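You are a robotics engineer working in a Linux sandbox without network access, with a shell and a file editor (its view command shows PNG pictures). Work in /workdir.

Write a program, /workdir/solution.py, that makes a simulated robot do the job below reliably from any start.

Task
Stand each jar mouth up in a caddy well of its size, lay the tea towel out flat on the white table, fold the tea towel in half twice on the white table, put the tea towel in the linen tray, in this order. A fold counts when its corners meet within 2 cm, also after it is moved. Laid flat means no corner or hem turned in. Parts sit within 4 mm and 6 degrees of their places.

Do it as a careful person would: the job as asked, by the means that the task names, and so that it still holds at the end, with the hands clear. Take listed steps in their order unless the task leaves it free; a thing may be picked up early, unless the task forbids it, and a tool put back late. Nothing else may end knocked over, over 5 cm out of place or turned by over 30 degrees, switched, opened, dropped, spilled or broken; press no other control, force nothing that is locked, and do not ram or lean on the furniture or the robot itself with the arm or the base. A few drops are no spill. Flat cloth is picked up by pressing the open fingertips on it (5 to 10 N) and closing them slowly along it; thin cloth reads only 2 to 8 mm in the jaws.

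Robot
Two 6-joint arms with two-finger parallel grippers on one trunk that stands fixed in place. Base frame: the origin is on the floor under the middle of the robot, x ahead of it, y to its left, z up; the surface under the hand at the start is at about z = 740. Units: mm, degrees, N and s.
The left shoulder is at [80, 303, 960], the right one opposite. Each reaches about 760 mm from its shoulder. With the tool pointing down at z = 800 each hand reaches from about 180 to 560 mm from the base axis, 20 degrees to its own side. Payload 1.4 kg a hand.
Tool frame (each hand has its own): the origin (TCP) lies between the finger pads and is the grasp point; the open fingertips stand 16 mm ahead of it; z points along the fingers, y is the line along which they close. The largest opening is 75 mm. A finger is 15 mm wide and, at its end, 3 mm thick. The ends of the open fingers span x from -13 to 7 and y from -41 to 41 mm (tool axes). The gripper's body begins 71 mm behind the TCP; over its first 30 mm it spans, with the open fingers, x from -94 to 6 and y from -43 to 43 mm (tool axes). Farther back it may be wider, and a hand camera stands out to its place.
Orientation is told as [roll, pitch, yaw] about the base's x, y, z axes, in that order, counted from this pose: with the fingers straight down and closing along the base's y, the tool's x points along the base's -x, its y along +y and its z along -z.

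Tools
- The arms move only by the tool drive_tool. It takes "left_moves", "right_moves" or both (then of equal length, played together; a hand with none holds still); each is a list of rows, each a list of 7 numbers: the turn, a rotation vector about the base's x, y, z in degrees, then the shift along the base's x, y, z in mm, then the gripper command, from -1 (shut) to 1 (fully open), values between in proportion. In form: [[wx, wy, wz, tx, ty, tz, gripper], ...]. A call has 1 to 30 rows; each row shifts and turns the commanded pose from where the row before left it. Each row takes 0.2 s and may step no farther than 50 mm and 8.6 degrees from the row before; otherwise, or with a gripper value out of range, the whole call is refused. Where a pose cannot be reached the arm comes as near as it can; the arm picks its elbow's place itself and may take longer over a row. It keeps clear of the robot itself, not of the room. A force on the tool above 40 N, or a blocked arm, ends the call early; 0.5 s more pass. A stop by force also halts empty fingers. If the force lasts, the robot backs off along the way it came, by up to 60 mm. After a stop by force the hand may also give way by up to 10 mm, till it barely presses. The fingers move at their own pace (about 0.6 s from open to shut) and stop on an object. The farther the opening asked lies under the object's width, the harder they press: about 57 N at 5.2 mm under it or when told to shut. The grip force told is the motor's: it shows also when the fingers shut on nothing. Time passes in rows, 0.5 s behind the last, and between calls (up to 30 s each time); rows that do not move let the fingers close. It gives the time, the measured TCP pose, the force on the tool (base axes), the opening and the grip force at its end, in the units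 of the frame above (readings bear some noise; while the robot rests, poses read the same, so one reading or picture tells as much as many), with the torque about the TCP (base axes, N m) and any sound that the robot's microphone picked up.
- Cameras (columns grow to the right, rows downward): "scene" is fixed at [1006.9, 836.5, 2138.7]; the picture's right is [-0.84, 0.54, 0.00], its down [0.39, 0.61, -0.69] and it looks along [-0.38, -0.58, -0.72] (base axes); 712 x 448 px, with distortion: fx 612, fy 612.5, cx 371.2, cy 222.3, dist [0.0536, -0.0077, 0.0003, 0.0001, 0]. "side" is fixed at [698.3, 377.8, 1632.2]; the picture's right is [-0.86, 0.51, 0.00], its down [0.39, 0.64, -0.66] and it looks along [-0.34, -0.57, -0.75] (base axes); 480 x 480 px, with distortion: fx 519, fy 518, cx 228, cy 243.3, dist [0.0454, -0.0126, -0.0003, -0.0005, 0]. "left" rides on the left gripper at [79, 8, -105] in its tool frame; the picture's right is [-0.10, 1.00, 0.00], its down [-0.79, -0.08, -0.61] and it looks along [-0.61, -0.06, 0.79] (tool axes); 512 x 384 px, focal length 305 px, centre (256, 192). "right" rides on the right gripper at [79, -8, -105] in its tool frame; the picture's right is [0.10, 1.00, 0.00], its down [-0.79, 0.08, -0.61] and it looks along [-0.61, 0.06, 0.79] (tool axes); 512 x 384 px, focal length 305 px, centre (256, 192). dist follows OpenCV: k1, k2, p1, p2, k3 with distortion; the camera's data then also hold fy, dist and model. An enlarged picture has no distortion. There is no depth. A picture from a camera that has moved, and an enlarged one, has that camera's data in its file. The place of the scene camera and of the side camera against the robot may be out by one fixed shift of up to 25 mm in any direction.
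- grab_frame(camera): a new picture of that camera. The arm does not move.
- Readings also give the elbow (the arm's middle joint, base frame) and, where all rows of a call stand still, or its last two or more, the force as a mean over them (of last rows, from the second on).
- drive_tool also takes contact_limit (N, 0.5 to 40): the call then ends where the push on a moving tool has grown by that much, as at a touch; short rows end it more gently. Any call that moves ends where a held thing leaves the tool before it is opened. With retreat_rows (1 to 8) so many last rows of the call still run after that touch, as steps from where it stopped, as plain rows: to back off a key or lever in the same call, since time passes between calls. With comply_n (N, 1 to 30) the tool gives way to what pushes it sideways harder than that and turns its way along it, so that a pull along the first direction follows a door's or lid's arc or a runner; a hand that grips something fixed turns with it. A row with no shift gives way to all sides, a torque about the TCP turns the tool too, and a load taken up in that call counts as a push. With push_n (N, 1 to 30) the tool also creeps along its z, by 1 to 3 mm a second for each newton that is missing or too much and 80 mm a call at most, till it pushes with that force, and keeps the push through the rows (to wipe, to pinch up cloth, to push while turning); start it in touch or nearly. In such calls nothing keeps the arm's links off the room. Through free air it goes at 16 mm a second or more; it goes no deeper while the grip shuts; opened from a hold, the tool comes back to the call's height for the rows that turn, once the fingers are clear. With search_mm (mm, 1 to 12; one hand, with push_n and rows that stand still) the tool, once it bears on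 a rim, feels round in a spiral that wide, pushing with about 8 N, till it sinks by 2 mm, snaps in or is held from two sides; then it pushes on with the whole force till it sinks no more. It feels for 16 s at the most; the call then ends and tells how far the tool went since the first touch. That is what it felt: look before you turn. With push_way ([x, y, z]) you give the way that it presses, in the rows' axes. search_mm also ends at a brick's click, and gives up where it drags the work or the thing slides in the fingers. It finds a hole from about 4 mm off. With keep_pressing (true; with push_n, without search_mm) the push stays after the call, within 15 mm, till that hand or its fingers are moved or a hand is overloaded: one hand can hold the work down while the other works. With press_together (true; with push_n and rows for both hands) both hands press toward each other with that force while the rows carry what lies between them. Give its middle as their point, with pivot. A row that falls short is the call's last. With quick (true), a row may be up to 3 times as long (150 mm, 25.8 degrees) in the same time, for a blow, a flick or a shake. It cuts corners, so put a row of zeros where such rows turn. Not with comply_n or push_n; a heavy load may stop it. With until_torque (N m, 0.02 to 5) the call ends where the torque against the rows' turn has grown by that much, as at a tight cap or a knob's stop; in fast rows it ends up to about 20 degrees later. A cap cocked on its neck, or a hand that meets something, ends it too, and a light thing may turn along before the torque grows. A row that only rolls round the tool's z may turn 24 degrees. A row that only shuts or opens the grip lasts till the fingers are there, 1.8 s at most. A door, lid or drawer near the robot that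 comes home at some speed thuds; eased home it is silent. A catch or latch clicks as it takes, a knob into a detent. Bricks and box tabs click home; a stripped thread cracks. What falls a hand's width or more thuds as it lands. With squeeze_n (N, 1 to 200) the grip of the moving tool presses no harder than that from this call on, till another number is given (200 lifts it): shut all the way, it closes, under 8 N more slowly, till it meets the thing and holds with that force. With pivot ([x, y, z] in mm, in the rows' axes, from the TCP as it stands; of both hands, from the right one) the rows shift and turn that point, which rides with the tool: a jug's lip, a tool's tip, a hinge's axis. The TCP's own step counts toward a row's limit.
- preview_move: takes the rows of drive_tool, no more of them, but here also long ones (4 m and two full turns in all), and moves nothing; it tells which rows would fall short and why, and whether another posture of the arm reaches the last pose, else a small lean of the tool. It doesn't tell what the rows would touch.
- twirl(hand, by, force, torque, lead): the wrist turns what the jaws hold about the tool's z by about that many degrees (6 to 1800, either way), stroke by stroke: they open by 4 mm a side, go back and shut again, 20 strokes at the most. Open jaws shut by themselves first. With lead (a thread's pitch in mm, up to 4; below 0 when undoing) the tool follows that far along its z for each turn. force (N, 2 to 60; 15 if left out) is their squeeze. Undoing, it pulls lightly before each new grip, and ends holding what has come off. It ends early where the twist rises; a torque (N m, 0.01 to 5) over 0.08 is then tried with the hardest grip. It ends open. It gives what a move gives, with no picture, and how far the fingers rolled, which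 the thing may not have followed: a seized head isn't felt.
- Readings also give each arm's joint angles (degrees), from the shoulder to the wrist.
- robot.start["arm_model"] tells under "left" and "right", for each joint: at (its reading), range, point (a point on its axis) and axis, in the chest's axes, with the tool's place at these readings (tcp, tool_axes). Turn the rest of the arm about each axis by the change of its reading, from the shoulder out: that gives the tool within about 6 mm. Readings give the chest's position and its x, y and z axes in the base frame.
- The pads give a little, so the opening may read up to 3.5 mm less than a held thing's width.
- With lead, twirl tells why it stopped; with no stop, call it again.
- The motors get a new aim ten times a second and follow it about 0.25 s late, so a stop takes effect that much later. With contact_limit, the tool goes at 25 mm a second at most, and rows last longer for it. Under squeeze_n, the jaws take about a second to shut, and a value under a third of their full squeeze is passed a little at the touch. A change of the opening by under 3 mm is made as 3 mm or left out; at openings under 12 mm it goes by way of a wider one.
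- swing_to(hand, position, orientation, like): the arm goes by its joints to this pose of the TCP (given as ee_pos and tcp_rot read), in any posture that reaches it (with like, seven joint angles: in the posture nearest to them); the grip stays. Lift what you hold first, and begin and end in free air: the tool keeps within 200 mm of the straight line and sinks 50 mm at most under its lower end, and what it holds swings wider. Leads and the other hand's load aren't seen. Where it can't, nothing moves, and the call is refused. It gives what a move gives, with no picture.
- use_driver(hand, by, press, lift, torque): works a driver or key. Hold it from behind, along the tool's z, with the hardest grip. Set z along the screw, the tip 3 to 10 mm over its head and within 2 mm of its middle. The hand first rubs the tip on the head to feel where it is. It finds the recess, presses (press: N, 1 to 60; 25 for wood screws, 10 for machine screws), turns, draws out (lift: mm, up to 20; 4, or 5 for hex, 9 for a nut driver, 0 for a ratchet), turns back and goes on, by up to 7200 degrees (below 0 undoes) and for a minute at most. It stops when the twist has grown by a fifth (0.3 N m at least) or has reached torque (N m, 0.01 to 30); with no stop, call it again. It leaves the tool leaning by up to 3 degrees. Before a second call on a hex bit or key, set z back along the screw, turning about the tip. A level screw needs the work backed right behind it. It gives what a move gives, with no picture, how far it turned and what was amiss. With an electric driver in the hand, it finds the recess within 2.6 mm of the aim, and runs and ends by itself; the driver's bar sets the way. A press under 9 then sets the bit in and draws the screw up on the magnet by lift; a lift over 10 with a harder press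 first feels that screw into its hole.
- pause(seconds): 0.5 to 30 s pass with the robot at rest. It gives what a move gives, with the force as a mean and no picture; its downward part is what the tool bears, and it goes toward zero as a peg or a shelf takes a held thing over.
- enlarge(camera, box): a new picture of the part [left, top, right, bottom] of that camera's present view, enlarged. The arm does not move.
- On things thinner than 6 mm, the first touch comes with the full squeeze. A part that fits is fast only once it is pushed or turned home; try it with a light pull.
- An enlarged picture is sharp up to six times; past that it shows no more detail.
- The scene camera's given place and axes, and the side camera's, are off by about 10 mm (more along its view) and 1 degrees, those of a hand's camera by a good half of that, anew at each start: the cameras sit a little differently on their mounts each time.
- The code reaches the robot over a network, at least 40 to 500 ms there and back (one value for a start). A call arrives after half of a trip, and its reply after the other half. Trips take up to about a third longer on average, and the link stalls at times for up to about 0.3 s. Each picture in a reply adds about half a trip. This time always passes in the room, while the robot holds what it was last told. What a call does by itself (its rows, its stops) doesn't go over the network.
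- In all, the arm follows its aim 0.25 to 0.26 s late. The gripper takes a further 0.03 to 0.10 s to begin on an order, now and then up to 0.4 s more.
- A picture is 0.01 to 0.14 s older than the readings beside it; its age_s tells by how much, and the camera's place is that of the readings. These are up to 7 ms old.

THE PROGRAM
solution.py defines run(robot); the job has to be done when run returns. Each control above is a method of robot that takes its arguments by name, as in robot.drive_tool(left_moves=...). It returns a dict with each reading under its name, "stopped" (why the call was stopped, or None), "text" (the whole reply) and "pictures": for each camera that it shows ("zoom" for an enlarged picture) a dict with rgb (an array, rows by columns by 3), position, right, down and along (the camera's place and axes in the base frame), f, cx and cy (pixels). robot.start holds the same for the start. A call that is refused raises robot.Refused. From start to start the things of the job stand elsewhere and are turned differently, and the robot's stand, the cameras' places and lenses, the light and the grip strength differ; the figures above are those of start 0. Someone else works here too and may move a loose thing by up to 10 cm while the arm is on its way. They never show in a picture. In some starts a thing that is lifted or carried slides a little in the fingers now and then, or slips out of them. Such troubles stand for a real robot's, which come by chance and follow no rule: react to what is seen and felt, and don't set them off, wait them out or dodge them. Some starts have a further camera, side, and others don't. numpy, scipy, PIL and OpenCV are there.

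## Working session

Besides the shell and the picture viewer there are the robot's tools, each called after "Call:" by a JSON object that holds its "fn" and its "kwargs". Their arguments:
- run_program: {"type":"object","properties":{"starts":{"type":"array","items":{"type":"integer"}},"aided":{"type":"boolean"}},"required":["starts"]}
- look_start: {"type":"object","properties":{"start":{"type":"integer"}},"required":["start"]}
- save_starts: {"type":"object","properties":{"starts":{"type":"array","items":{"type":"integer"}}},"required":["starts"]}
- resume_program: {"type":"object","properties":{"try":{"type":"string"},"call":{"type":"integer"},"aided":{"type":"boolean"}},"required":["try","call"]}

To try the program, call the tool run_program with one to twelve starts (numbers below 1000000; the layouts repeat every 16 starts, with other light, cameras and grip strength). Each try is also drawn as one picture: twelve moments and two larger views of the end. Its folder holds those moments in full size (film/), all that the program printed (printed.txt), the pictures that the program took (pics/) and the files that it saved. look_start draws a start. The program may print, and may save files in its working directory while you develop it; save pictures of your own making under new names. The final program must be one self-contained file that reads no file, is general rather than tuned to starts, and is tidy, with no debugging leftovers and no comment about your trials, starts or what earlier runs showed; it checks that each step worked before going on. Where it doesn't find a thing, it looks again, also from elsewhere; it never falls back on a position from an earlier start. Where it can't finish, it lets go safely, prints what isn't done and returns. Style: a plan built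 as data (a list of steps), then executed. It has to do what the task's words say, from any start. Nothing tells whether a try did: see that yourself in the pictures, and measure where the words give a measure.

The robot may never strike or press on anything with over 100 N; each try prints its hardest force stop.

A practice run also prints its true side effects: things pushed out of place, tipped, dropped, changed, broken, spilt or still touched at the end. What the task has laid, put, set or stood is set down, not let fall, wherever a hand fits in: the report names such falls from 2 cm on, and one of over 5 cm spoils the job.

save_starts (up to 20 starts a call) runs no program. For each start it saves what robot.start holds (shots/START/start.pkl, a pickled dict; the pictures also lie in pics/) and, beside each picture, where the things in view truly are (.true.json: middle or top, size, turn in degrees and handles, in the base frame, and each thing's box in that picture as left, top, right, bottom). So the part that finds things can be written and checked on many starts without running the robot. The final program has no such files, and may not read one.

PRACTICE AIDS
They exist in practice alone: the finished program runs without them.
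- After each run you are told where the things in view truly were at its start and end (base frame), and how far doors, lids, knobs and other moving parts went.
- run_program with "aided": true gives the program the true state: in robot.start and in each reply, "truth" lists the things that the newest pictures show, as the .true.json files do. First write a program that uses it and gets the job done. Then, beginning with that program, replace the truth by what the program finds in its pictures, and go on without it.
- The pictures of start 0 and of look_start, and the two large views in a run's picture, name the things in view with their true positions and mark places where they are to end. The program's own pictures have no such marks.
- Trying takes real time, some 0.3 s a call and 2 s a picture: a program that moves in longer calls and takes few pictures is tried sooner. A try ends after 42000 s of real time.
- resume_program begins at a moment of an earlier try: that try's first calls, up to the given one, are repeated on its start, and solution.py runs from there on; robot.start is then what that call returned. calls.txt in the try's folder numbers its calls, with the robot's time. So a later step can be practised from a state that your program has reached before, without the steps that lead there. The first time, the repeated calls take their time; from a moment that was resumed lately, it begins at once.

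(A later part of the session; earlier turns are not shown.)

```bash
cd /workdir; cat src/00_head.py src/10_arm.py src/20_rig.py
```

```text
"""Stands the jars in their caddy, then spreads the tea towel, folds it twice and puts it in the tray.

Lengths are in mm and angles in radians, unless a name says degrees. A pose is a pair of a
position and a rotation matrix, in the robot's base frame.
"""
import itertools
from dataclasses import dataclass

import cv2
import numpy as np
from scipy.linalg import block_diag
from scipy.optimize import least_squares
from scipy.spatial.transform import Rotation

cv2.setNumThreads(1)

TABLE_Z = 740.0
UP = np.array([0.0, 0.0, 1.0])
DEG = np.pi / 180


class Trouble(Exception):
    """A step did not work out; the message says how."""


# ---------------------------------------------------------------------------------------- geometry

def norm(v):
    return np.linalg.norm(v, axis=-1)


def unit(v):
    v = np.asarray(v, float)
    return v / np.maximum(norm(v), 1e-9)[..., None]


def at_height(point, z):
    """The point or points with the same x and y, at height z."""
    xy = np.asarray(point, float)[..., :2]
    return np.concatenate([xy, np.broadcast_to(z, xy.shape[:-1])[..., None]], axis=-1)


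def heading(angle):
    return np.stack([np.cos(angle), np.sin(angle), np.zeros_like(angle, dtype=float)], axis=-1)


def bearing(v):
    return np.arctan2(v[..., 1], v[..., 0])


def wrap(angle, period=2 * np.pi):
    return (angle + period / 2) % period - period / 2


def turn_about(axis, angle):
    """Rotation matrices about the x (0), y (1) or z (2) axis."""
    angle = np.asarray(angle, float)
    i, j = (axis + 1) % 3, (axis + 2) % 3
    out = np.zeros(angle.shape + (3, 3))
    out[..., axis, axis] = 1
    out[..., i, i] = out[..., j, j] = np.cos(angle)
    out[..., j, i] = np.sin(angle)
    out[..., i, j] = -out[..., j, i]
    return out


def from_rotvec(v):
    return Rotation.from_rotvec(v).as_matrix()


def to_rotvec(matrix):
    return Rotation.from_matrix(matrix).as_rotvec()


def attitude(yaw, lean, roll=0.0):
    """Tool axes with the fingers leaning from straight down toward the heading `yaw`."""
    return turn_about(2, yaw) @ turn_about(1, np.pi - np.asarray(lean)) @ turn_about(2, roll)


# --------------------------------------------------------------------------------------------- arm

SHOULDER_OUT, UPPER_ARM, FOREARM, WRIST_LINK = 20.0, 264.0, 252.25, 74.0
FOREARM_BEND = 13.76 * DEG
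WRIST_TO_TCP = np.array([44.0, 0.0, 166.4])
JOINT_LOW = np.array([-146, -86, 18, -87, -87, -117]) * DEG
JOINT_HIGH = np.array([146, 116, 172, 87, 87, 117]) * DEG
JOINT_RESERVE = np.array([6, 5, 12, 3, 5, 3]) * DEG
STIFFNESS = np.array([80.0, 80.0, 80.0, 10.0, 10.0, 10.0])  # N m per radian of lag
FRICTION_LAG = np.array([0.35, 0.75, 0.5, 0.8, 0.8, 0.85]) * DEG
FRICTION_PER_LOAD = np.array([0, 0.05, 0.08, 0, 0, 0]) * DEG
GEAR_PLAY = np.array([0.19, 0.04, 0.05, 0.08, 0.06, 0.05]) * DEG
SAG_PER_LOAD = np.array([0, 0.05, 0.05, 0.45, 0.45, 0]) * DEG
FULL_OPENING = 75.0
FINGERTIP = np.array([0.0, 0.0, 16.0])
CAMERA_MOUNT = {
    "left": (np.array([79.3, 7.9, -104.7]), from_rotvec(np.array([-28.45, -31.37, 91.73]) * DEG)),
    "right": (np.array([79.3, -7.9, -104.7]), from_rotvec(np.array([-30.55, -27.72, 81.1]) * DEG)),
}

# Balls (x, y, z, radius; tool axes) that cover the hand. A finger's y counts from its pad.
FINGER_BALLS = np.array([
    [-1, 1.5, 13, 3], [4, 2, 6, 3], [-11, 2, 5, 3], [2, 4, -12, 5], [-20, 4, -13, 5],
    [-1, 8, -34, 8], [-36, 8, -33, 8], [-6, 12, -58, 13], [-42, 12, -57, 13], [-80, 12, -61, 13]])
HAND_BALLS = np.array([
    [-20, -22, -85, 28], [-20, 22, -85, 28], [-68, -22, -85, 28], [-68, 22, -85, 28],
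    [-50, 0, -122, 42], [-44, 0, -166, 36], [-44, 0, -205, 38],
    [88, 0, -117, 27], [52, 0, -126, 12], [18, 0, -136, 12]])


class Arm:
    """Kinematics of one arm, with what has been learnt of its joints and its camera.

    Joint angles are the true ones unless a name says `read`. The motors' readings differ from
    them by fixed offsets, by sag under gravity and by gear play.
    """

    def __init__(self, name, reading):
        self.name = name
        self.side = 1 if name == "left" else -1
        self.base = np.array([60.0, 300.0 * self.side, 960.0])
        self.offset = np.zeros(6)
        self.mount_error = np.zeros(6)
        self.sense = np.zeros(6)
        self.friction = np.ones(6)
        self.take(reading)
        self.aim = self.read.copy()
        self.opening = self.width

    def take(self, reading):
        position = np.array(reading[self.name + "_ee_pos"], float)
        turn = Rotation.from_euler("xyz", reading[self.name + "_tcp_rot"], degrees=True)
        self.read = self.inverse(position, turn.as_matrix() @ attitude(0, 0))
        self.width = reading[self.name + "_width"]
        self.grip_force = reading[self.name + "_grip_force"]
        self.force = np.array(reading[self.name + "_ft_force"], float)

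    @property
    def joints(self):
        return self.to_true(self.read, self.sense)

    @property
    def pose(self):
        return self.forward(self.joints)

    @property
    def tip(self):
        position, axes = self.pose
        return position + axes @ FINGERTIP

    def to_true(self, read, sense):
        return read + self.offset + SAG_PER_LOAD * self.gravity_load(read) - GEAR_PLAY * sense

    def to_read(self, joints, sense):
        return joints - self.offset - SAG_PER_LOAD * self.gravity_load(joints) + GEAR_PLAY * sense

    def dead_band(self, joints):
        """How far each joint trails its command while it moves."""
        return self.friction * (FRICTION_LAG + FRICTION_PER_LOAD * abs(self.gravity_load(joints)))

    def chain(self, q):
        """A point on each joint's axis, those axes, and the tool's pose."""
        q = np.moveaxis(np.asarray(q, float), -1, 0)
        swivel = turn_about(2, q[0])
        out, across = swivel[..., 0], swivel[..., 1]

        def link(length, pitch):
            return length * (np.sin(pitch)[..., None] * out + np.cos(pitch)[..., None] * UP)

        shoulder = self.base + SHOULDER_OUT * out
        elbow = shoulder + link(UPPER_ARM, q[1])
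        wrist = elbow + link(FOREARM, q[1] + q[2] - FOREARM_BEND)
        pitched = swivel @ turn_about(1, q[1] + q[2] + q[3])
        hub = wrist + WRIST_LINK * pitched[..., 2]
        tool = pitched @ turn_about(0, q[4]) @ turn_about(2, q[5])
        points = np.stack([self.base + 0 * out, shoulder, elbow, wrist, hub, hub], axis=-2)
        axes = np.stack([swivel[..., 2], across, across, across, pitched[..., 0], tool[..., 2]], -2)
        return points, axes, hub + tool @ WRIST_TO_TCP, tool

    def forward(self, q):
        return self.chain(q)[2:]

    def inverse(self, position, tool):
        """Joint angles for tool poses; the elbow comes out straight where they are too far."""
        hub = position - tool @ WRIST_TO_TCP - self.base
        swivel = bearing(hub)
        local = turn_about(2, -swivel) @ tool
        pitch = np.arctan2(local[..., 0, 2], local[..., 2, 2]) % (2 * np.pi)
        out = norm(hub[..., :2]) - SHOULDER_OUT - WRIST_LINK * np.sin(pitch)
        up = hub[..., 2] - WRIST_LINK * np.cos(pitch)
        cosine = (out ** 2 + up ** 2 - UPPER_ARM ** 2 - FOREARM ** 2) / (2 * UPPER_ARM * FOREARM)
        bend = np.arccos(np.clip(cosine, -1, 1))
        shoulder = np.arctan2(out, up) - np.arctan2(
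            FOREARM * np.sin(bend), UPPER_ARM + FOREARM * np.cos(bend))
        elbow = bend + FOREARM_BEND
        return np.stack([swivel, shoulder, elbow, pitch - shoulder - elbow,
                         np.arcsin(np.clip(-local[..., 1, 2], -1, 1)),
                         np.arctan2(local[..., 1, 0], local[..., 1, 1])], axis=-1)

    def reach_tip(self, tip, tool):
        """Joint angles that bring the point between the fingertips to `tip`."""
        return self.inverse(tip - tool @ FINGERTIP, tool)

    def slack(self, q):
        """The least angle that any joint has left of its working range; below 0 out of reach."""
        read = q - self.offset
        return (np.minimum(read - JOINT_LOW, JOINT_HIGH - read) - JOINT_RESERVE).min(axis=-1)

    def jacobian(self, q, point):
        """How a point that rides on the tool shifts, and how the tool turns, with each joint."""
        points, axes, _, _ = self.chain(q)
        return np.vstack([np.cross(axes, point - points).T, axes.T])

    def gravity_load(self, q):
        """The torque of the arm's own weight on each joint, in N m."""
        points, axes, _, tool = self.chain(q)
        middles = (points[..., 1:4, :] + points[..., 2:5, :]) / 2
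        links = [(middles[..., 0, :], 1.5, 2), (middles[..., 1, :], 1.0, 3),
                 (middles[..., 2, :], 0.8, 4), (points[..., 4, :] + 70 * tool[..., 2], 0.8, 6)]
        load = np.zeros(np.shape(q))
        for middle, mass, carriers in links:
            moment = np.cross(middle[..., None, :] - points, -9.81e-3 * mass * UP)
            load[..., :carriers] += (moment * axes).sum(axis=-1)[..., :carriers]
        return load

    def camera_in_tool(self):
        place, axes = CAMERA_MOUNT[self.name]
        return place + self.mount_error[:3], from_rotvec(self.mount_error[3:]) @ axes

    def camera(self, q):
        position, tool = self.forward(q)
        place, axes = self.camera_in_tool()
        return position + tool @ place, tool @ axes

    def balls(self, q, opening):
        """Centres and radii of balls that cover the fingers, the hand and the arm, in this order."""
        points, axes, position, tool = self.chain(q)
        finger = FINGER_BALLS + [0, opening / 2, 0, 0]
        hand = np.vstack([finger, finger * [1, -1, 1, 1], HAND_BALLS])
        shoulder, elbow, wrist, hub = np.moveaxis(points[..., 1:5, :], -2, 0)
        crest = elbow + 55 * unit(np.cross(wrist - elbow, axes[..., 2, :]))
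        limb = [hub - 65 * axes[..., 4, :]]
        limb += [wrist + t * (crest - wrist) for t in np.linspace(0, 1, 6)]
        limb += [elbow + t * (shoulder - elbow) for t in np.linspace(0, 0.6, 4)]
        centres = position[..., None, :] + hand[:, :3] @ np.swapaxes(tool, -1, -2)
        return (np.concatenate([centres, np.stack(limb, axis=-2)], axis=-2),
                np.concatenate([hand[:, 3], np.full(len(limb), 46.0)]))


# ------------------------------------------------------------------------------------------ motion

ROW_SHIFT, ROW_TURN, ROWS_PER_CALL = 48.0, 8.3 * DEG, 30


def row_lengths(arm, joints):
    """The length of each step of a joint path, in rows at full speed."""
    position, tool = arm.forward(joints)
    turn = norm(to_rotvec(tool[1:] @ np.swapaxes(tool[:-1], 1, 2)))
    swing = abs(np.diff(joints, axis=0)).max(axis=1) / 1.3
    return np.maximum(norm(np.diff(position, axis=0)) / ROW_SHIFT, np.maximum(turn, swing) / ROW_TURN)


def resample(values, stations, wanted):
    return np.stack([np.interp(wanted, stations, column) for column in np.transpose(values)], axis=1)


class Rig:
    """Moves the two arms along joint paths, making up for the friction of their soft joints."""

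    def __init__(self, robot):
        self.robot = robot
        self.arms = [Arm(name, robot.start) for name in ("left", "right")]

    def other(self, arm):
        return self.arms[arm is self.arms[0]]

    def call(self, control, **arguments):
        try:
            reply = getattr(self.robot, control)(**arguments)
        except self.robot.Refused as refusal:
            raise Trouble(f"{control} was refused: {refusal}") from refusal
        if "left_ee_pos" in reply:
            for arm in self.arms:
                arm.take(reply)
        return reply

    def send(self, aims, **options):
        """Commands, for each arm, a series of joint aims (as read), one row each."""
        series = {arm: np.vstack([arm.aim, np.clip(a, JOINT_LOW, JOINT_HIGH)])
                  for arm, a in aims.items()}
        lengths = np.max([row_lengths(arm, s) for arm, s in series.items()], axis=0)
        pieces = np.ceil(np.maximum(lengths * np.where(lengths > 1, 1.1, 1), 1)).astype(int)
        steps = np.concatenate([[0]] + [i + np.arange(1, n + 1) / n for i, n in enumerate(pieces)])
        series = {arm: resample(s, np.arange(len(s)), steps) for arm, s in series.items()}
        for first in range(0, len(steps) - 1, ROWS_PER_CALL):
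            parts = {arm: s[first:first + ROWS_PER_CALL + 1] for arm, s in series.items()}
            moves = {arm.name + "_moves": self.rows(arm, part) for arm, part in parts.items()}
            reply = self.call("drive_tool", **moves, **options)
            for arm, part in parts.items():
                arm.aim = arm.read.copy() if reply["stopped"] else part[-1]
            if reply["stopped"]:
                raise Trouble(f"the move was stopped: {reply['stopped']}")
        return reply

    @staticmethod
    def rows(arm, aims):
        position, tool = arm.forward(aims)
        turns = to_rotvec(tool[1:] @ np.swapaxes(tool[:-1], 1, 2)) / DEG
        grip = np.clip(2 * arm.opening / FULL_OPENING - 1, -1, 1)
        return np.column_stack([turns, np.diff(position, axis=0), np.full(len(turns), grip)]).tolist()

    def follow(self, paths, speed=1.0, press=0.0, rest=1):
        """Runs equally long joint paths together; `press` is a downward force at their end."""
        paths = {arm: np.vstack([arm.joints, path]) for arm, path in paths.items()}
        lengths = np.max([row_lengths(arm, path) for arm, path in paths.items()], axis=0)
        stations = np.concatenate([[0], np.cumsum(lengths + 1e-6)])
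        pace = np.concatenate([[0.6], np.ones(int(stations[-1] / (0.92 * speed))), [0.55, 0.2]])
        wanted = stations[-1] * np.cumsum(pace) / pace.sum()
        aims, steady = {}, {}
        for arm, path in paths.items():
            joints = resample(path, stations, wanted)
            senses = self.senses(path[0], joints, arm.sense)
            aim = arm.to_read(joints, senses) + senses * arm.dead_band(joints)
            torque = arm.jacobian(joints[-1], arm.forward(joints[-1])[0])[2] * -press / 1000
            aims[arm] = np.vstack([aim] + [aim[-1] + torque / STIFFNESS] * rest)
            arm.sense = senses[-1]
            steady[arm] = (joints[-1] - joints[max(len(joints) - 6, 0)]) * arm.sense > 3 * DEG
        self.send(aims)
        if not press:
            for arm, moved in steady.items():
                ratio = (arm.aim - arm.read) * arm.sense / arm.dead_band(arm.read)
                arm.friction[moved] *= np.clip(ratio[moved], 0.6, 1.6) ** 0.2

    @staticmethod
    def senses(start, joints, sense):
        """The direction in which each joint is travelling at each point of a path."""
        farthest, senses = start, []
        for q in joints:
            sense = np.where(abs(q - farthest) > 0.08 * DEG, np.sign(q - farthest), sense)
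            farthest = np.where((q - farthest) * sense > 0, q, farthest)
            senses.append(sense)
        return np.array(senses)

    def settle(self, goals, within=1.0, point=FINGERTIP, tries=4):
        """Nudges sticking joints till a point on each tool is that near to where it should be."""
        for _ in range(tries):
            aims = {}
            for arm, goal in goals.items():
                (position, tool), (wanted, axes) = arm.pose, arm.forward(goal)
                error = goal - arm.joints
                near = norm(position + tool @ point - wanted - axes @ point) < within
                if near and abs(error).max() < within * 0.8 * DEG:
                    continue
                moving = abs(error) > 0.07 * DEG
                sense = np.where(moving, np.sign(error), arm.sense)
                reversal = (sense - arm.sense) * (0.85 * arm.dead_band(goal) + GEAR_PLAY)
                aims[arm] = [arm.aim + moving * error + reversal] * 2
                arm.sense = sense
            if not aims:
                return
            self.send(aims)

    def set_jaws(self, openings, **options):
        for arm, opening in openings.items():
            arm.opening = opening
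        self.send({arm: [arm.aim] * 2 for arm in openings}, **options)

    def resync(self, arm):
        """Makes the command known again after a call that has shifted it by itself."""
        position, tool = arm.forward(arm.read)
        angles = Rotation.from_matrix(tool @ attitude(0, 0).T).as_euler("xyz", degrees=True)
        arm.aim, arm.sense = arm.read.copy(), np.zeros(6)
        self.call("swing_to", hand=arm.name, position=position.tolist(), orientation=angles.tolist())

    def wait(self, seconds):
        self.call("pause", seconds=seconds)
```

```bash
cd /workdir; cat src/30_view.py src/35_calib.py src/40_find.py
```

```text
# ---------------------------------------------------------------------------------------- pictures

def picture_pose(picture):
    left, _, right = np.linalg.svd(np.array([picture[k] for k in ("right", "down", "along")]).T)
    return np.array(picture["position"], float), left @ right


def sample(image, pixels, outside=np.nan):
    """The image's values at pixel positions, which are given in an array of any shape."""
    shape = pixels.shape[:-1]
    grid = np.clip(pixels, -1e4, 1e4).astype(np.float32).reshape(-1, shape[-1], 2)
    values = cv2.remap(image, grid, None, cv2.INTER_LINEAR, borderValue=(outside,) * 4)
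    return values.reshape(shape + image.shape[2:])


def blur(image, sigma):
    return cv2.GaussianBlur(image.astype(np.float32), (0, 0), sigma)


def disc(radius):
    size = 2 * max(int(round(radius)), 1) + 1
    return cv2.getStructuringElement(cv2.MORPH_ELLIPSE, (size, size))


class Camera:
    """A camera that is fixed in the room or, with `arm`, rides on a hand."""

    def __init__(self, name, picture, arm=None):
        self.name, self.arm = name, arm
        self.given_pose = picture_pose(picture)
        self.focal, self.centre = picture["f"], np.array([picture["cx"], picture["cy"]])
        self.size = np.array(picture["rgb"].shape[1::-1])
        self.error = np.zeros(6)

    def pose(self, read=None, sense=None):
        if self.arm:
            joints = self.arm.joints if read is None else self.arm.to_true(read, sense)
            return self.arm.camera(joints)
        position, axes = self.given_pose
        return position + axes @ self.error[:3], axes @ from_rotvec(self.error[3:])

    def pixels(self, points, pose):
        """Where points show in the whole picture, from one camera pose or from many."""
        position, axes = pose
        local = (points - position[..., None, :]) @ axes
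        return self.centre + self.focal * local[..., :2] / np.maximum(local[..., 2:], 1.0)


class View:
    """An undistorted picture with the pose of its camera and the places of the arms in it."""

    def __init__(self, camera, picture, arms):
        self.camera, self.rgb = camera, np.asarray(picture["rgb"], np.uint8)
        self.focal, self.centre = picture["f"], np.array([picture["cx"], picture["cy"]]) - 0.5
        self.size = np.array(self.rgb.shape[1::-1])
        if picture.get("dist") is not None:
            ideal = np.array([[self.focal, 0, self.centre[0]], [0, self.focal, self.centre[1]], UP])
            lens = ideal.copy()
            lens[1, 1] = picture["fy"]
            self.rgb = cv2.undistort(self.rgb, lens, np.array(picture["dist"], float), None, ideal)
        self.postures = [(arm, arm.read, arm.sense, arm.width) for arm in arms]
        self.posture = ()
        if camera.arm:
            (position, axes), (place, mount) = picture_pose(picture), CAMERA_MOUNT[camera.name]
            tool = axes @ mount.T
            self.posture = (camera.arm.inverse(position - tool @ place, tool), camera.arm.sense)
        self.refresh()

    def refresh(self):
        """Takes over the latest calibration."""
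        self.position, self.axes = self.camera.pose(*self.posture)
        return self

    def depth(self, points):
        return (points - self.position) @ self.axes[:, 2]

    def scale(self, point):
        """Pixels to the mm at a point."""
        return self.focal / max(self.depth(point), 1.0)

    def project(self, points):
        local = (points - self.position) @ self.axes
        return self.centre + self.focal * local[..., :2] / np.maximum(local[..., 2:], 1e-2)

    def rays(self, pixels):
        return at_height((np.asarray(pixels, float) - self.centre) / self.focal, 1.0) @ self.axes.T

    def on_plane(self, pixels, z):
        rays = self.rays(pixels)
        return self.position + rays * (z - self.position[2]) / np.minimum(rays[..., 2:], -1e-3)

    def unhidden(self):
        """1 where the picture shows the room, 0 where an arm may be in the way."""
        mask = np.ones(self.rgb.shape[:2], np.uint8)
        rim = heading(np.arange(0, 2 * np.pi, np.pi / 4))[:, :2] @ self.axes[:, :2].T
        for arm, read, sense, width in self.postures:
            centres, radii = arm.balls(arm.to_true(read, sense), width)
            parts = [range(7), range(5, 10), range(10, 17), range(15, 20), range(20, 24)]
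            if arm is not self.camera.arm:
                parts += [range(20, 27), range(27, 30), (25, 26, 30, 31), range(31, 37),
                          range(36, 41)]
            for part in map(list, parts):
                outline = (centres[part, None] + (radii[part, None, None] + 3) * rim).reshape(-1, 3)
                outline = outline[self.depth(outline) > 15]
                if len(outline) > 2:
                    cv2.fillConvexPoly(mask, cv2.convexHull(self.project(outline).astype(np.int32)), 0)
        return mask.astype(np.float32)

    def find_edges(self, image, points, normals, reach):
        """Looks across an outline for the steepest drop in brightness, going outward.

        The outline is level; `normals` point out of it. Returns the pixels found, the outline's
        normals in the picture and the strength of each edge (0 where there is none).
        """
        pixels = self.project(points)
        along = unit(self.project(points + 0.5 * np.cross(normals, UP)) - pixels)
        across = along[:, ::-1] * [-1, 1]
        across *= np.sign(((self.project(points + 0.5 * normals) - pixels) * across).sum(1))[:, None]
        offsets = np.arange(-np.ceil(reach) - 1, np.ceil(reach) + 1.1, 0.5)
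        profile = sample(image, pixels[:, None] + offsets[:, None] * across[:, None])
        drop = np.nan_to_num(profile[:, :-2] - profile[:, 2:])
        best = drop[:, 1:-1].argmax(axis=1) + 1
        before, peak, after = (drop[np.arange(len(best)), best + i] for i in (-1, 0, 1))
        valid = ~np.isnan(profile).any(axis=1) & (peak >= np.maximum(before, after))
        shift = offsets[best + 1] + 0.25 * (before - after) / np.minimum(before - 2 * peak + after, -1e-6)
        return pixels + (shift * valid)[:, None] * across, across, peak * valid * (self.depth(points) > 40)


# ------------------------------------------------------------------------------------- calibration

CADDY_HALF, CADDY_TOP = np.array([143.0, 40.0]), TABLE_Z + 34
WELL_PLACES, WELL_RADII = np.array([-110.0, -48.0, 23.0, 101.0]), np.array([22.0, 22.0, 29.0, 29.0])
TABLE_HALF = np.array([455.0, 280.0])
TRAY_HALF, TRAY_TOP, TRAY_FLOOR = np.array([127.5, 107.5]), TABLE_Z + 25, TABLE_Z + 4

OFFSET_SPREAD = np.array([1.5, 0.7, 0.9, 2.0, 2.5, 5.0]) * DEG
MOUNT_SPREAD = np.array([4, 4, 5, 0.4 * DEG, 0.4 * DEG, 0.4 * DEG])
STAND_SPREAD = np.array([20, 20, 25, 1.5 * DEG, 1.5 * DEG, 1.5 * DEG])
JOINT_SCATTER = np.array([0.08, 0.08, 0.1, 0.15, 0.12, 0.12]) * DEG


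@dataclass
class Outline:
    """A level edge of a thing, in its own axes; the colour mix falls off along the normals."""
    points: np.ndarray
    normals: np.ndarray
    mix: tuple
    is_rim: bool = False


def rectangle_outline(half, z, step, mix, inset=4.0, is_rim=False):
    points, normals = [], []
    for axis, sign in itertools.product((0, 1), (-1, 1)):
        for t in np.arange(inset - half[1 - axis], half[1 - axis] - inset, step):
            points.append(np.roll([sign * half[axis], t], axis))
            normals.append(np.roll([sign, 0], axis))
    return Outline(at_height(points, z), at_height(normals, 0.0), mix, is_rim)


def well_outline():
    ring = heading(np.arange(0, 2 * np.pi, np.pi / 16))
    points = [radius * ring + [x, 0, CADDY_TOP] for x, radius in zip(WELL_PLACES, WELL_RADII)]
    return Outline(np.vstack(points), np.vstack([-ring] * 4), (1, 0, 0))


class Landmark:
    """A rigid, oblong thing of known shape; `place` is its x, y and heading."""

    def __init__(self, place, half, top, outlines):
        self.place, self.half, self.top, self.outlines = np.array(place, float), half, top, outlines

    @classmethod
    def caddy(cls, place):
        edge = rectangle_outline(CADDY_HALF, CADDY_TOP, 7, (1, 0, -0.6))
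        return cls(place, CADDY_HALF, CADDY_TOP, [well_outline(), edge])

    @classmethod
    def table(cls, place):
        return cls(place, TABLE_HALF, TABLE_Z, [rectangle_outline(TABLE_HALF, TABLE_Z, 14, (0, 0.4, 0.6))])

    @classmethod
    def tray(cls, place):
        rim = rectangle_outline(TRAY_HALF, TRAY_TOP, 7, (0.3, 0.4, 0.3), inset=18, is_rim=True)
        return cls(place, TRAY_HALF, TRAY_TOP, [rim])

    @property
    def axes(self):
        return turn_about(2, self.place[2])

    @property
    def middle(self):
        return at_height(self.place, self.top)

    @property
    def corners(self):
        return self.to_room(at_height(self.half * [[1, 1], [-1, 1], [-1, -1], [1, -1]], self.top))

    def to_room(self, points):
        return points @ self.axes.T + at_height(self.place, 0.0)

    def to_own(self, points):
        return (points - at_height(self.place, 0.0)) @ self.axes

    def outside(self, points):
        """How far points lie outside the footprint; below 0 inside it."""
        beyond = abs(self.to_own(at_height(points, 0.0))[..., :2]) - self.half
        return norm(np.maximum(beyond, 0)) + np.minimum(beyond.max(axis=-1), 0)


def solve_pose(view, points, pixels, across, tolerance):
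    """Shifts a view's pose till points fall on their edges. Returns the weighted system and misses."""
    firmness = np.diag(1 / np.array([40, 40, 40, 8 * DEG, 8 * DEG, 8 * DEG]) ** 2) * 10
    for step in range(5):
        local = (points - view.position) @ view.axes
        lever = across * view.focal / local[:, 2:]
        pull = at_height(lever, -(lever * local[:, :2]).sum(1) / local[:, 2]) @ view.axes.T
        misses = ((view.project(points) - pixels) * across).sum(axis=1)
        system = np.column_stack([-pull, np.cross(pull, points - view.position), misses])
        system /= np.sqrt(1 + (misses / tolerance) ** 2)[:, None]
        if step < 4:
            slopes = system[:, :6]
            change = -np.linalg.solve(slopes.T @ slopes + firmness, slopes.T @ system[:, 6])
            view.position, view.axes = view.position + change[:3], from_rotvec(change[3:]) @ view.axes
    return system, misses


def match_outline(view, landmark, reach):
    """The camera's pose in a landmark's axes and the root of its information matrix, or None."""
    picture = blur(view.rgb, 0.9)
    picture[view.unhidden() == 0] = np.nan
    images = [picture @ np.float32(outline.mix) for outline in landmark.outlines]
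    fine = max(0.5, 0.25 * view.scale(landmark.middle))
    for span in np.geomspace(max(reach, 4 * fine), 4 * fine, 5):
        found, shown = [], 0
        for outline, image in zip(landmark.outlines, images):
            points, normals = landmark.to_room(outline.points), outline.normals @ landmark.axes.T
            if outline.is_rim:
                normals = normals * np.sign(((view.position - points) * normals).sum(1))[:, None]
            pixels, across, strength = view.find_edges(image, points, normals, span)
            found.append(np.hstack([points, pixels, across])[strength > 3.5])
            shown += np.isfinite(sample(image, view.project(points))).sum()
        found = np.vstack(found)
        if len(found) < 25:
            return None
        system, misses = solve_pose(view, found[:, :3], found[:, 3:5], found[:, 5:], span / 4)
    good = (abs(misses) < 2 * fine).sum()
    if good < max(25, 0.45 * shown):
        return None
    root = np.linalg.qr(system, mode="r")[:6] / (0.6 * fine * np.sqrt(good / 15))
    return landmark, landmark.to_own(view.position), landmark.axes.T @ view.axes, root


class Calibration:
    """Fits joint offsets, camera mounts and the landmarks' places to all sightings so far."""

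    def __init__(self, arms, cameras):
        self.unknowns = [(arm.offset, OFFSET_SPREAD) for arm in arms]
        self.unknowns += [(arm.mount_error, MOUNT_SPREAD) for arm in arms]
        self.unknowns += [(camera.error, STAND_SPREAD) for camera in cameras if not camera.arm]
        self.sightings, self.fingertips = [], {}
        self.solve()

    def add_landmark(self, landmark):
        self.unknowns.append((landmark.place, None))
        return landmark

    def spread_over(self, *blocks):
        """A Jacobian over all unknowns, from pairs of an unknown and its block."""
        height = len(blocks[0][1])
        return np.hstack([sum((block for owner, block in blocks if owner is values),
                              np.zeros((height, len(values)))) for values, _ in self.unknowns])

    def slopes(self, camera, posture, landmark):
        """How a camera's pose against a landmark changes with the unknowns, and with joint scatter."""
        position, axes = camera.pose(*posture)
        slide = np.zeros((6, 3))
        slide[:2, :2], slide[:3, 2], slide[5, 2] = np.eye(2), np.cross(UP, position - landmark.middle), 1
        if not camera.arm:
            blocks, scatter = [(camera.error, block_diag(axes, axes))], np.zeros((6, 6))
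        else:
            joints = camera.arm.to_true(*posture)
            swing, tool = camera.arm.jacobian(joints, position), camera.arm.forward(joints)[1]
            blocks = [(camera.arm.offset, swing), (camera.arm.mount_error, block_diag(tool, tool))]
            scatter = swing * JOINT_SCATTER
        return self.spread_over((landmark.place, -slide), *blocks), scatter

    def sighting_system(self, camera, posture, matches):
        position, axes = camera.pose(*posture)
        rows, scatters = [], []
        for landmark, seen_from, seen_axes, root in matches:
            gap = np.concatenate([position - landmark.to_room(seen_from),
                                  to_rotvec(axes @ (landmark.axes @ seen_axes).T)])
            slopes, scatter = self.slopes(camera, posture, landmark)
            rows.append(np.column_stack([root[:, :6] @ slopes, root[:, :6] @ gap + root[:, 6]]))
            scatters.append(root[:, :6] @ scatter)
        scatter = np.vstack(scatters)
        return np.linalg.solve(np.linalg.cholesky(np.eye(len(scatter)) + scatter @ scatter.T),
                               np.vstack(rows))

    def fingertip_system(self, camera, pixels):
        arm, nudge = camera.arm, 1e-4

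        def predicted():
            return camera.pixels(SEEN_FINGERTIPS, arm.camera_in_tool()).ravel()

        now, slopes = predicted(), np.zeros((4, 6))
        for i in range(6):
            arm.mount_error[i] += nudge
            slopes[:, i] = (predicted() - now) / nudge
            arm.mount_error[i] -= nudge
        return np.column_stack([self.spread_over((arm.mount_error, slopes)), now - pixels.ravel()])

    def solve(self):
        firmness = np.concatenate([[1e-6, 1e-6, 1e-2] if spread is None else spread ** -2.0
                                   for _, spread in self.unknowns])
        for tolerance in (300, 30, 6, 3, 3):
            drift = np.concatenate([values * (spread is not None) for values, spread in self.unknowns])
            systems = [self.sighting_system(*sighting) for sighting in self.sightings]
            systems += [self.fingertip_system(*item) for item in self.fingertips.items()]
            system = np.vstack(systems + [np.zeros((1, len(drift) + 1))])
            system /= np.sqrt(1 + (system[:, -1:] / tolerance) ** 2)
            slopes, self.misses = system[:, :-1], system[:, -1]
            self.covariance = np.linalg.inv(slopes.T @ slopes + np.diag(firmness))
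            change = -self.covariance @ (slopes.T @ self.misses + firmness * drift)
            for values, _ in self.unknowns:
                values += change[:len(values)]
                change = change[len(values):]

    def register(self, view, landmarks, reach_mm=8.0):
        """Adds what a view shows of some landmarks; returns those that were recognised."""
        start, matches = (view.position, view.axes), []
        for landmark in landmarks:
            view.position, view.axes = start
            reach = reach_mm * view.focal / norm(landmark.middle - view.position)
            matches.append(match_outline(view, landmark, reach))
        matches = [match for match in matches if match]
        if matches:
            self.sightings.append((view.camera, view.posture, matches))
        view.refresh()
        return [match[0] for match in matches]

    def worth(self, camera, joints, landmark):
        """How much a picture of a landmark, taken from these joint angles, would teach."""
        slopes, _ = self.slopes(camera, (joints - camera.arm.offset, np.zeros(6)), landmark)
        slopes = slopes / np.array([2, 2, 2, 0.3 * DEG, 0.3 * DEG, 0.3 * DEG])[:, None]
        return np.linalg.slogdet(np.eye(6) + slopes @ self.covariance @ slopes.T)[1]


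SEEN_FINGERTIPS = np.array([[0.0, -39.0, 16.0], [0.0, 39.0, 16.0]])


def find_fingertips(camera, views):
    """The pixels of the two open fingertips, which stay dark while the background changes."""
    brightest = blur(np.sort([view.rgb.mean(axis=2, dtype=np.float32) for view in views], 0)[-2:].mean(0), 0.7)
    tips = []
    for expected in camera.pixels(SEEN_FINGERTIPS, camera.arm.camera_in_tool()):
        grid = expected + np.stack(np.meshgrid(*[np.arange(-36, 36, 0.25)] * 2), axis=-1)
        patch = sample(brightest, grid)
        dark = patch < (np.percentile(patch, 3) + np.median(patch)) / 2
        _, labels = cv2.connectedComponents(dark.astype(np.uint8))
        at_foot = labels[-1][dark[-1]]
        if not len(at_foot):
            return None
        finger = grid[labels == np.bincount(at_foot).argmax()]
        top = np.sort(finger[:, 1])[min(20, len(finger) - 1)]
        if top < grid[4, 0, 1]:
            return None
        tips.append([finger[finger[:, 1] < top + 4, 0].mean() + 0.5, top + 0.5])
    return np.array(tips)


# ---------------------------------------------------------------------------- finding rigid things

def find_round_holes(view):
    """Middles and radii of dark, wooden, round spots at the height of the caddy's top."""
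    picture = blur(view.rgb, 0.8)
    red, warmth = picture[..., 0].copy(), (picture[..., 0] - picture[..., 2]) / (picture[..., 0] + 10)
    ring, holes = heading(np.arange(0, 2 * np.pi, 0.4)), []
    for level in range(40, 235, 10):
        contours, _ = cv2.findContours((red < level).astype(np.uint8), cv2.RETR_LIST, cv2.CHAIN_APPROX_NONE)
        for contour in contours:
            if not 24 <= len(contour) <= 900:
                continue
            outline = view.on_plane(contour[:, 0], CADDY_TOP)[:, :2]
            if not 30 < np.ptp(outline, axis=0).max() < 100:
                continue
            middle, (short, long), angle = cv2.fitEllipse(outline.astype(np.float32))
            if not (30 < short < 85 and long < 1.4 * short):
                continue
            roughness = norm((outline - middle) @ turn_about(2, angle * DEG)[:2, :2] / [short, long]).std() * 2
            middle, radius = at_height(middle, CADDY_TOP), (short + long) / 4
            inner, outer = (view.project(middle + k * radius * ring) for k in (0.6, 1.22))
            if (roughness < 0.06 and np.median(sample(red, inner, 255)) < level
                    and np.median(sample(warmth, outer, 0)) > 0.2):
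                holes.append((roughness, middle, radius))
    kept = []
    for _, middle, radius in sorted(holes, key=lambda hole: hole[0]):
        if all(norm(middle - other) > 25 for other, _ in kept):
            kept.append((middle, radius))
    return kept[:8]


def find_caddy(view):
    """The caddy's place as the view shows it, with the wells it was told by; or None."""
    holes, best = find_round_holes(view), None
    for first, last in itertools.permutations(range(len(holes)), 2):
        for i, j in ((0, 3), (0, 2), (1, 3)):
            step = (holes[last][0] - holes[first][0]) / (WELL_PLACES[j] - WELL_PLACES[i])
            scale, origin = norm(step), holes[first][0] - WELL_PLACES[i] * step
            wells, score = {}, -abs(np.log(scale))
            for well, (x, size) in enumerate(zip(WELL_PLACES, WELL_RADII)):
                for middle, radius in holes:
                    misfit = norm(middle - origin - x * step) / 6 + abs(radius / scale - size) / 5
                    if misfit < 1.3:
                        wells[well], score = middle, score + 2 - misfit
            if 0.75 < scale < 1.33 and len(wells) >= 3 and (best is None or score > best[0]):
                best = (score, [origin[0], origin[1], bearing(step)], wells)
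    return best and best[1:]


def align_to_wells(view, caddy, wells):
    """Shifts a view's pose till the caddy's wells lie where they were seen."""
    pixels = view.project(np.array(list(wells.values())))
    points = caddy.to_room(np.array([[WELL_PLACES[well], 0, CADDY_TOP] for well in wells]))
    solve_pose(view, points.repeat(2, 0), pixels.repeat(2, 0), np.tile(np.eye(2), (len(wells), 1)), 100)


class Grid:
    """A level square of cells, onto which pictures are mapped as if seen from above."""

    def __init__(self, middle, half, cell):
        self.cell, self.origin = cell, np.asarray(middle, float)[:2] - half
        steps = np.arange(0, 2 * half + cell / 2, cell)
        self.points = self.origin + np.stack(np.meshgrid(steps, steps), axis=-1)

    def map(self, view, image, z, outside=0.0):
        return sample(image, view.project(at_height(self.points, z)), outside)

    def to_room(self, cells):
        return self.origin + self.cell * np.asarray(cells, float)

    def to_cells(self, points):
        return (np.asarray(points)[..., :2] - self.origin) / self.cell
```

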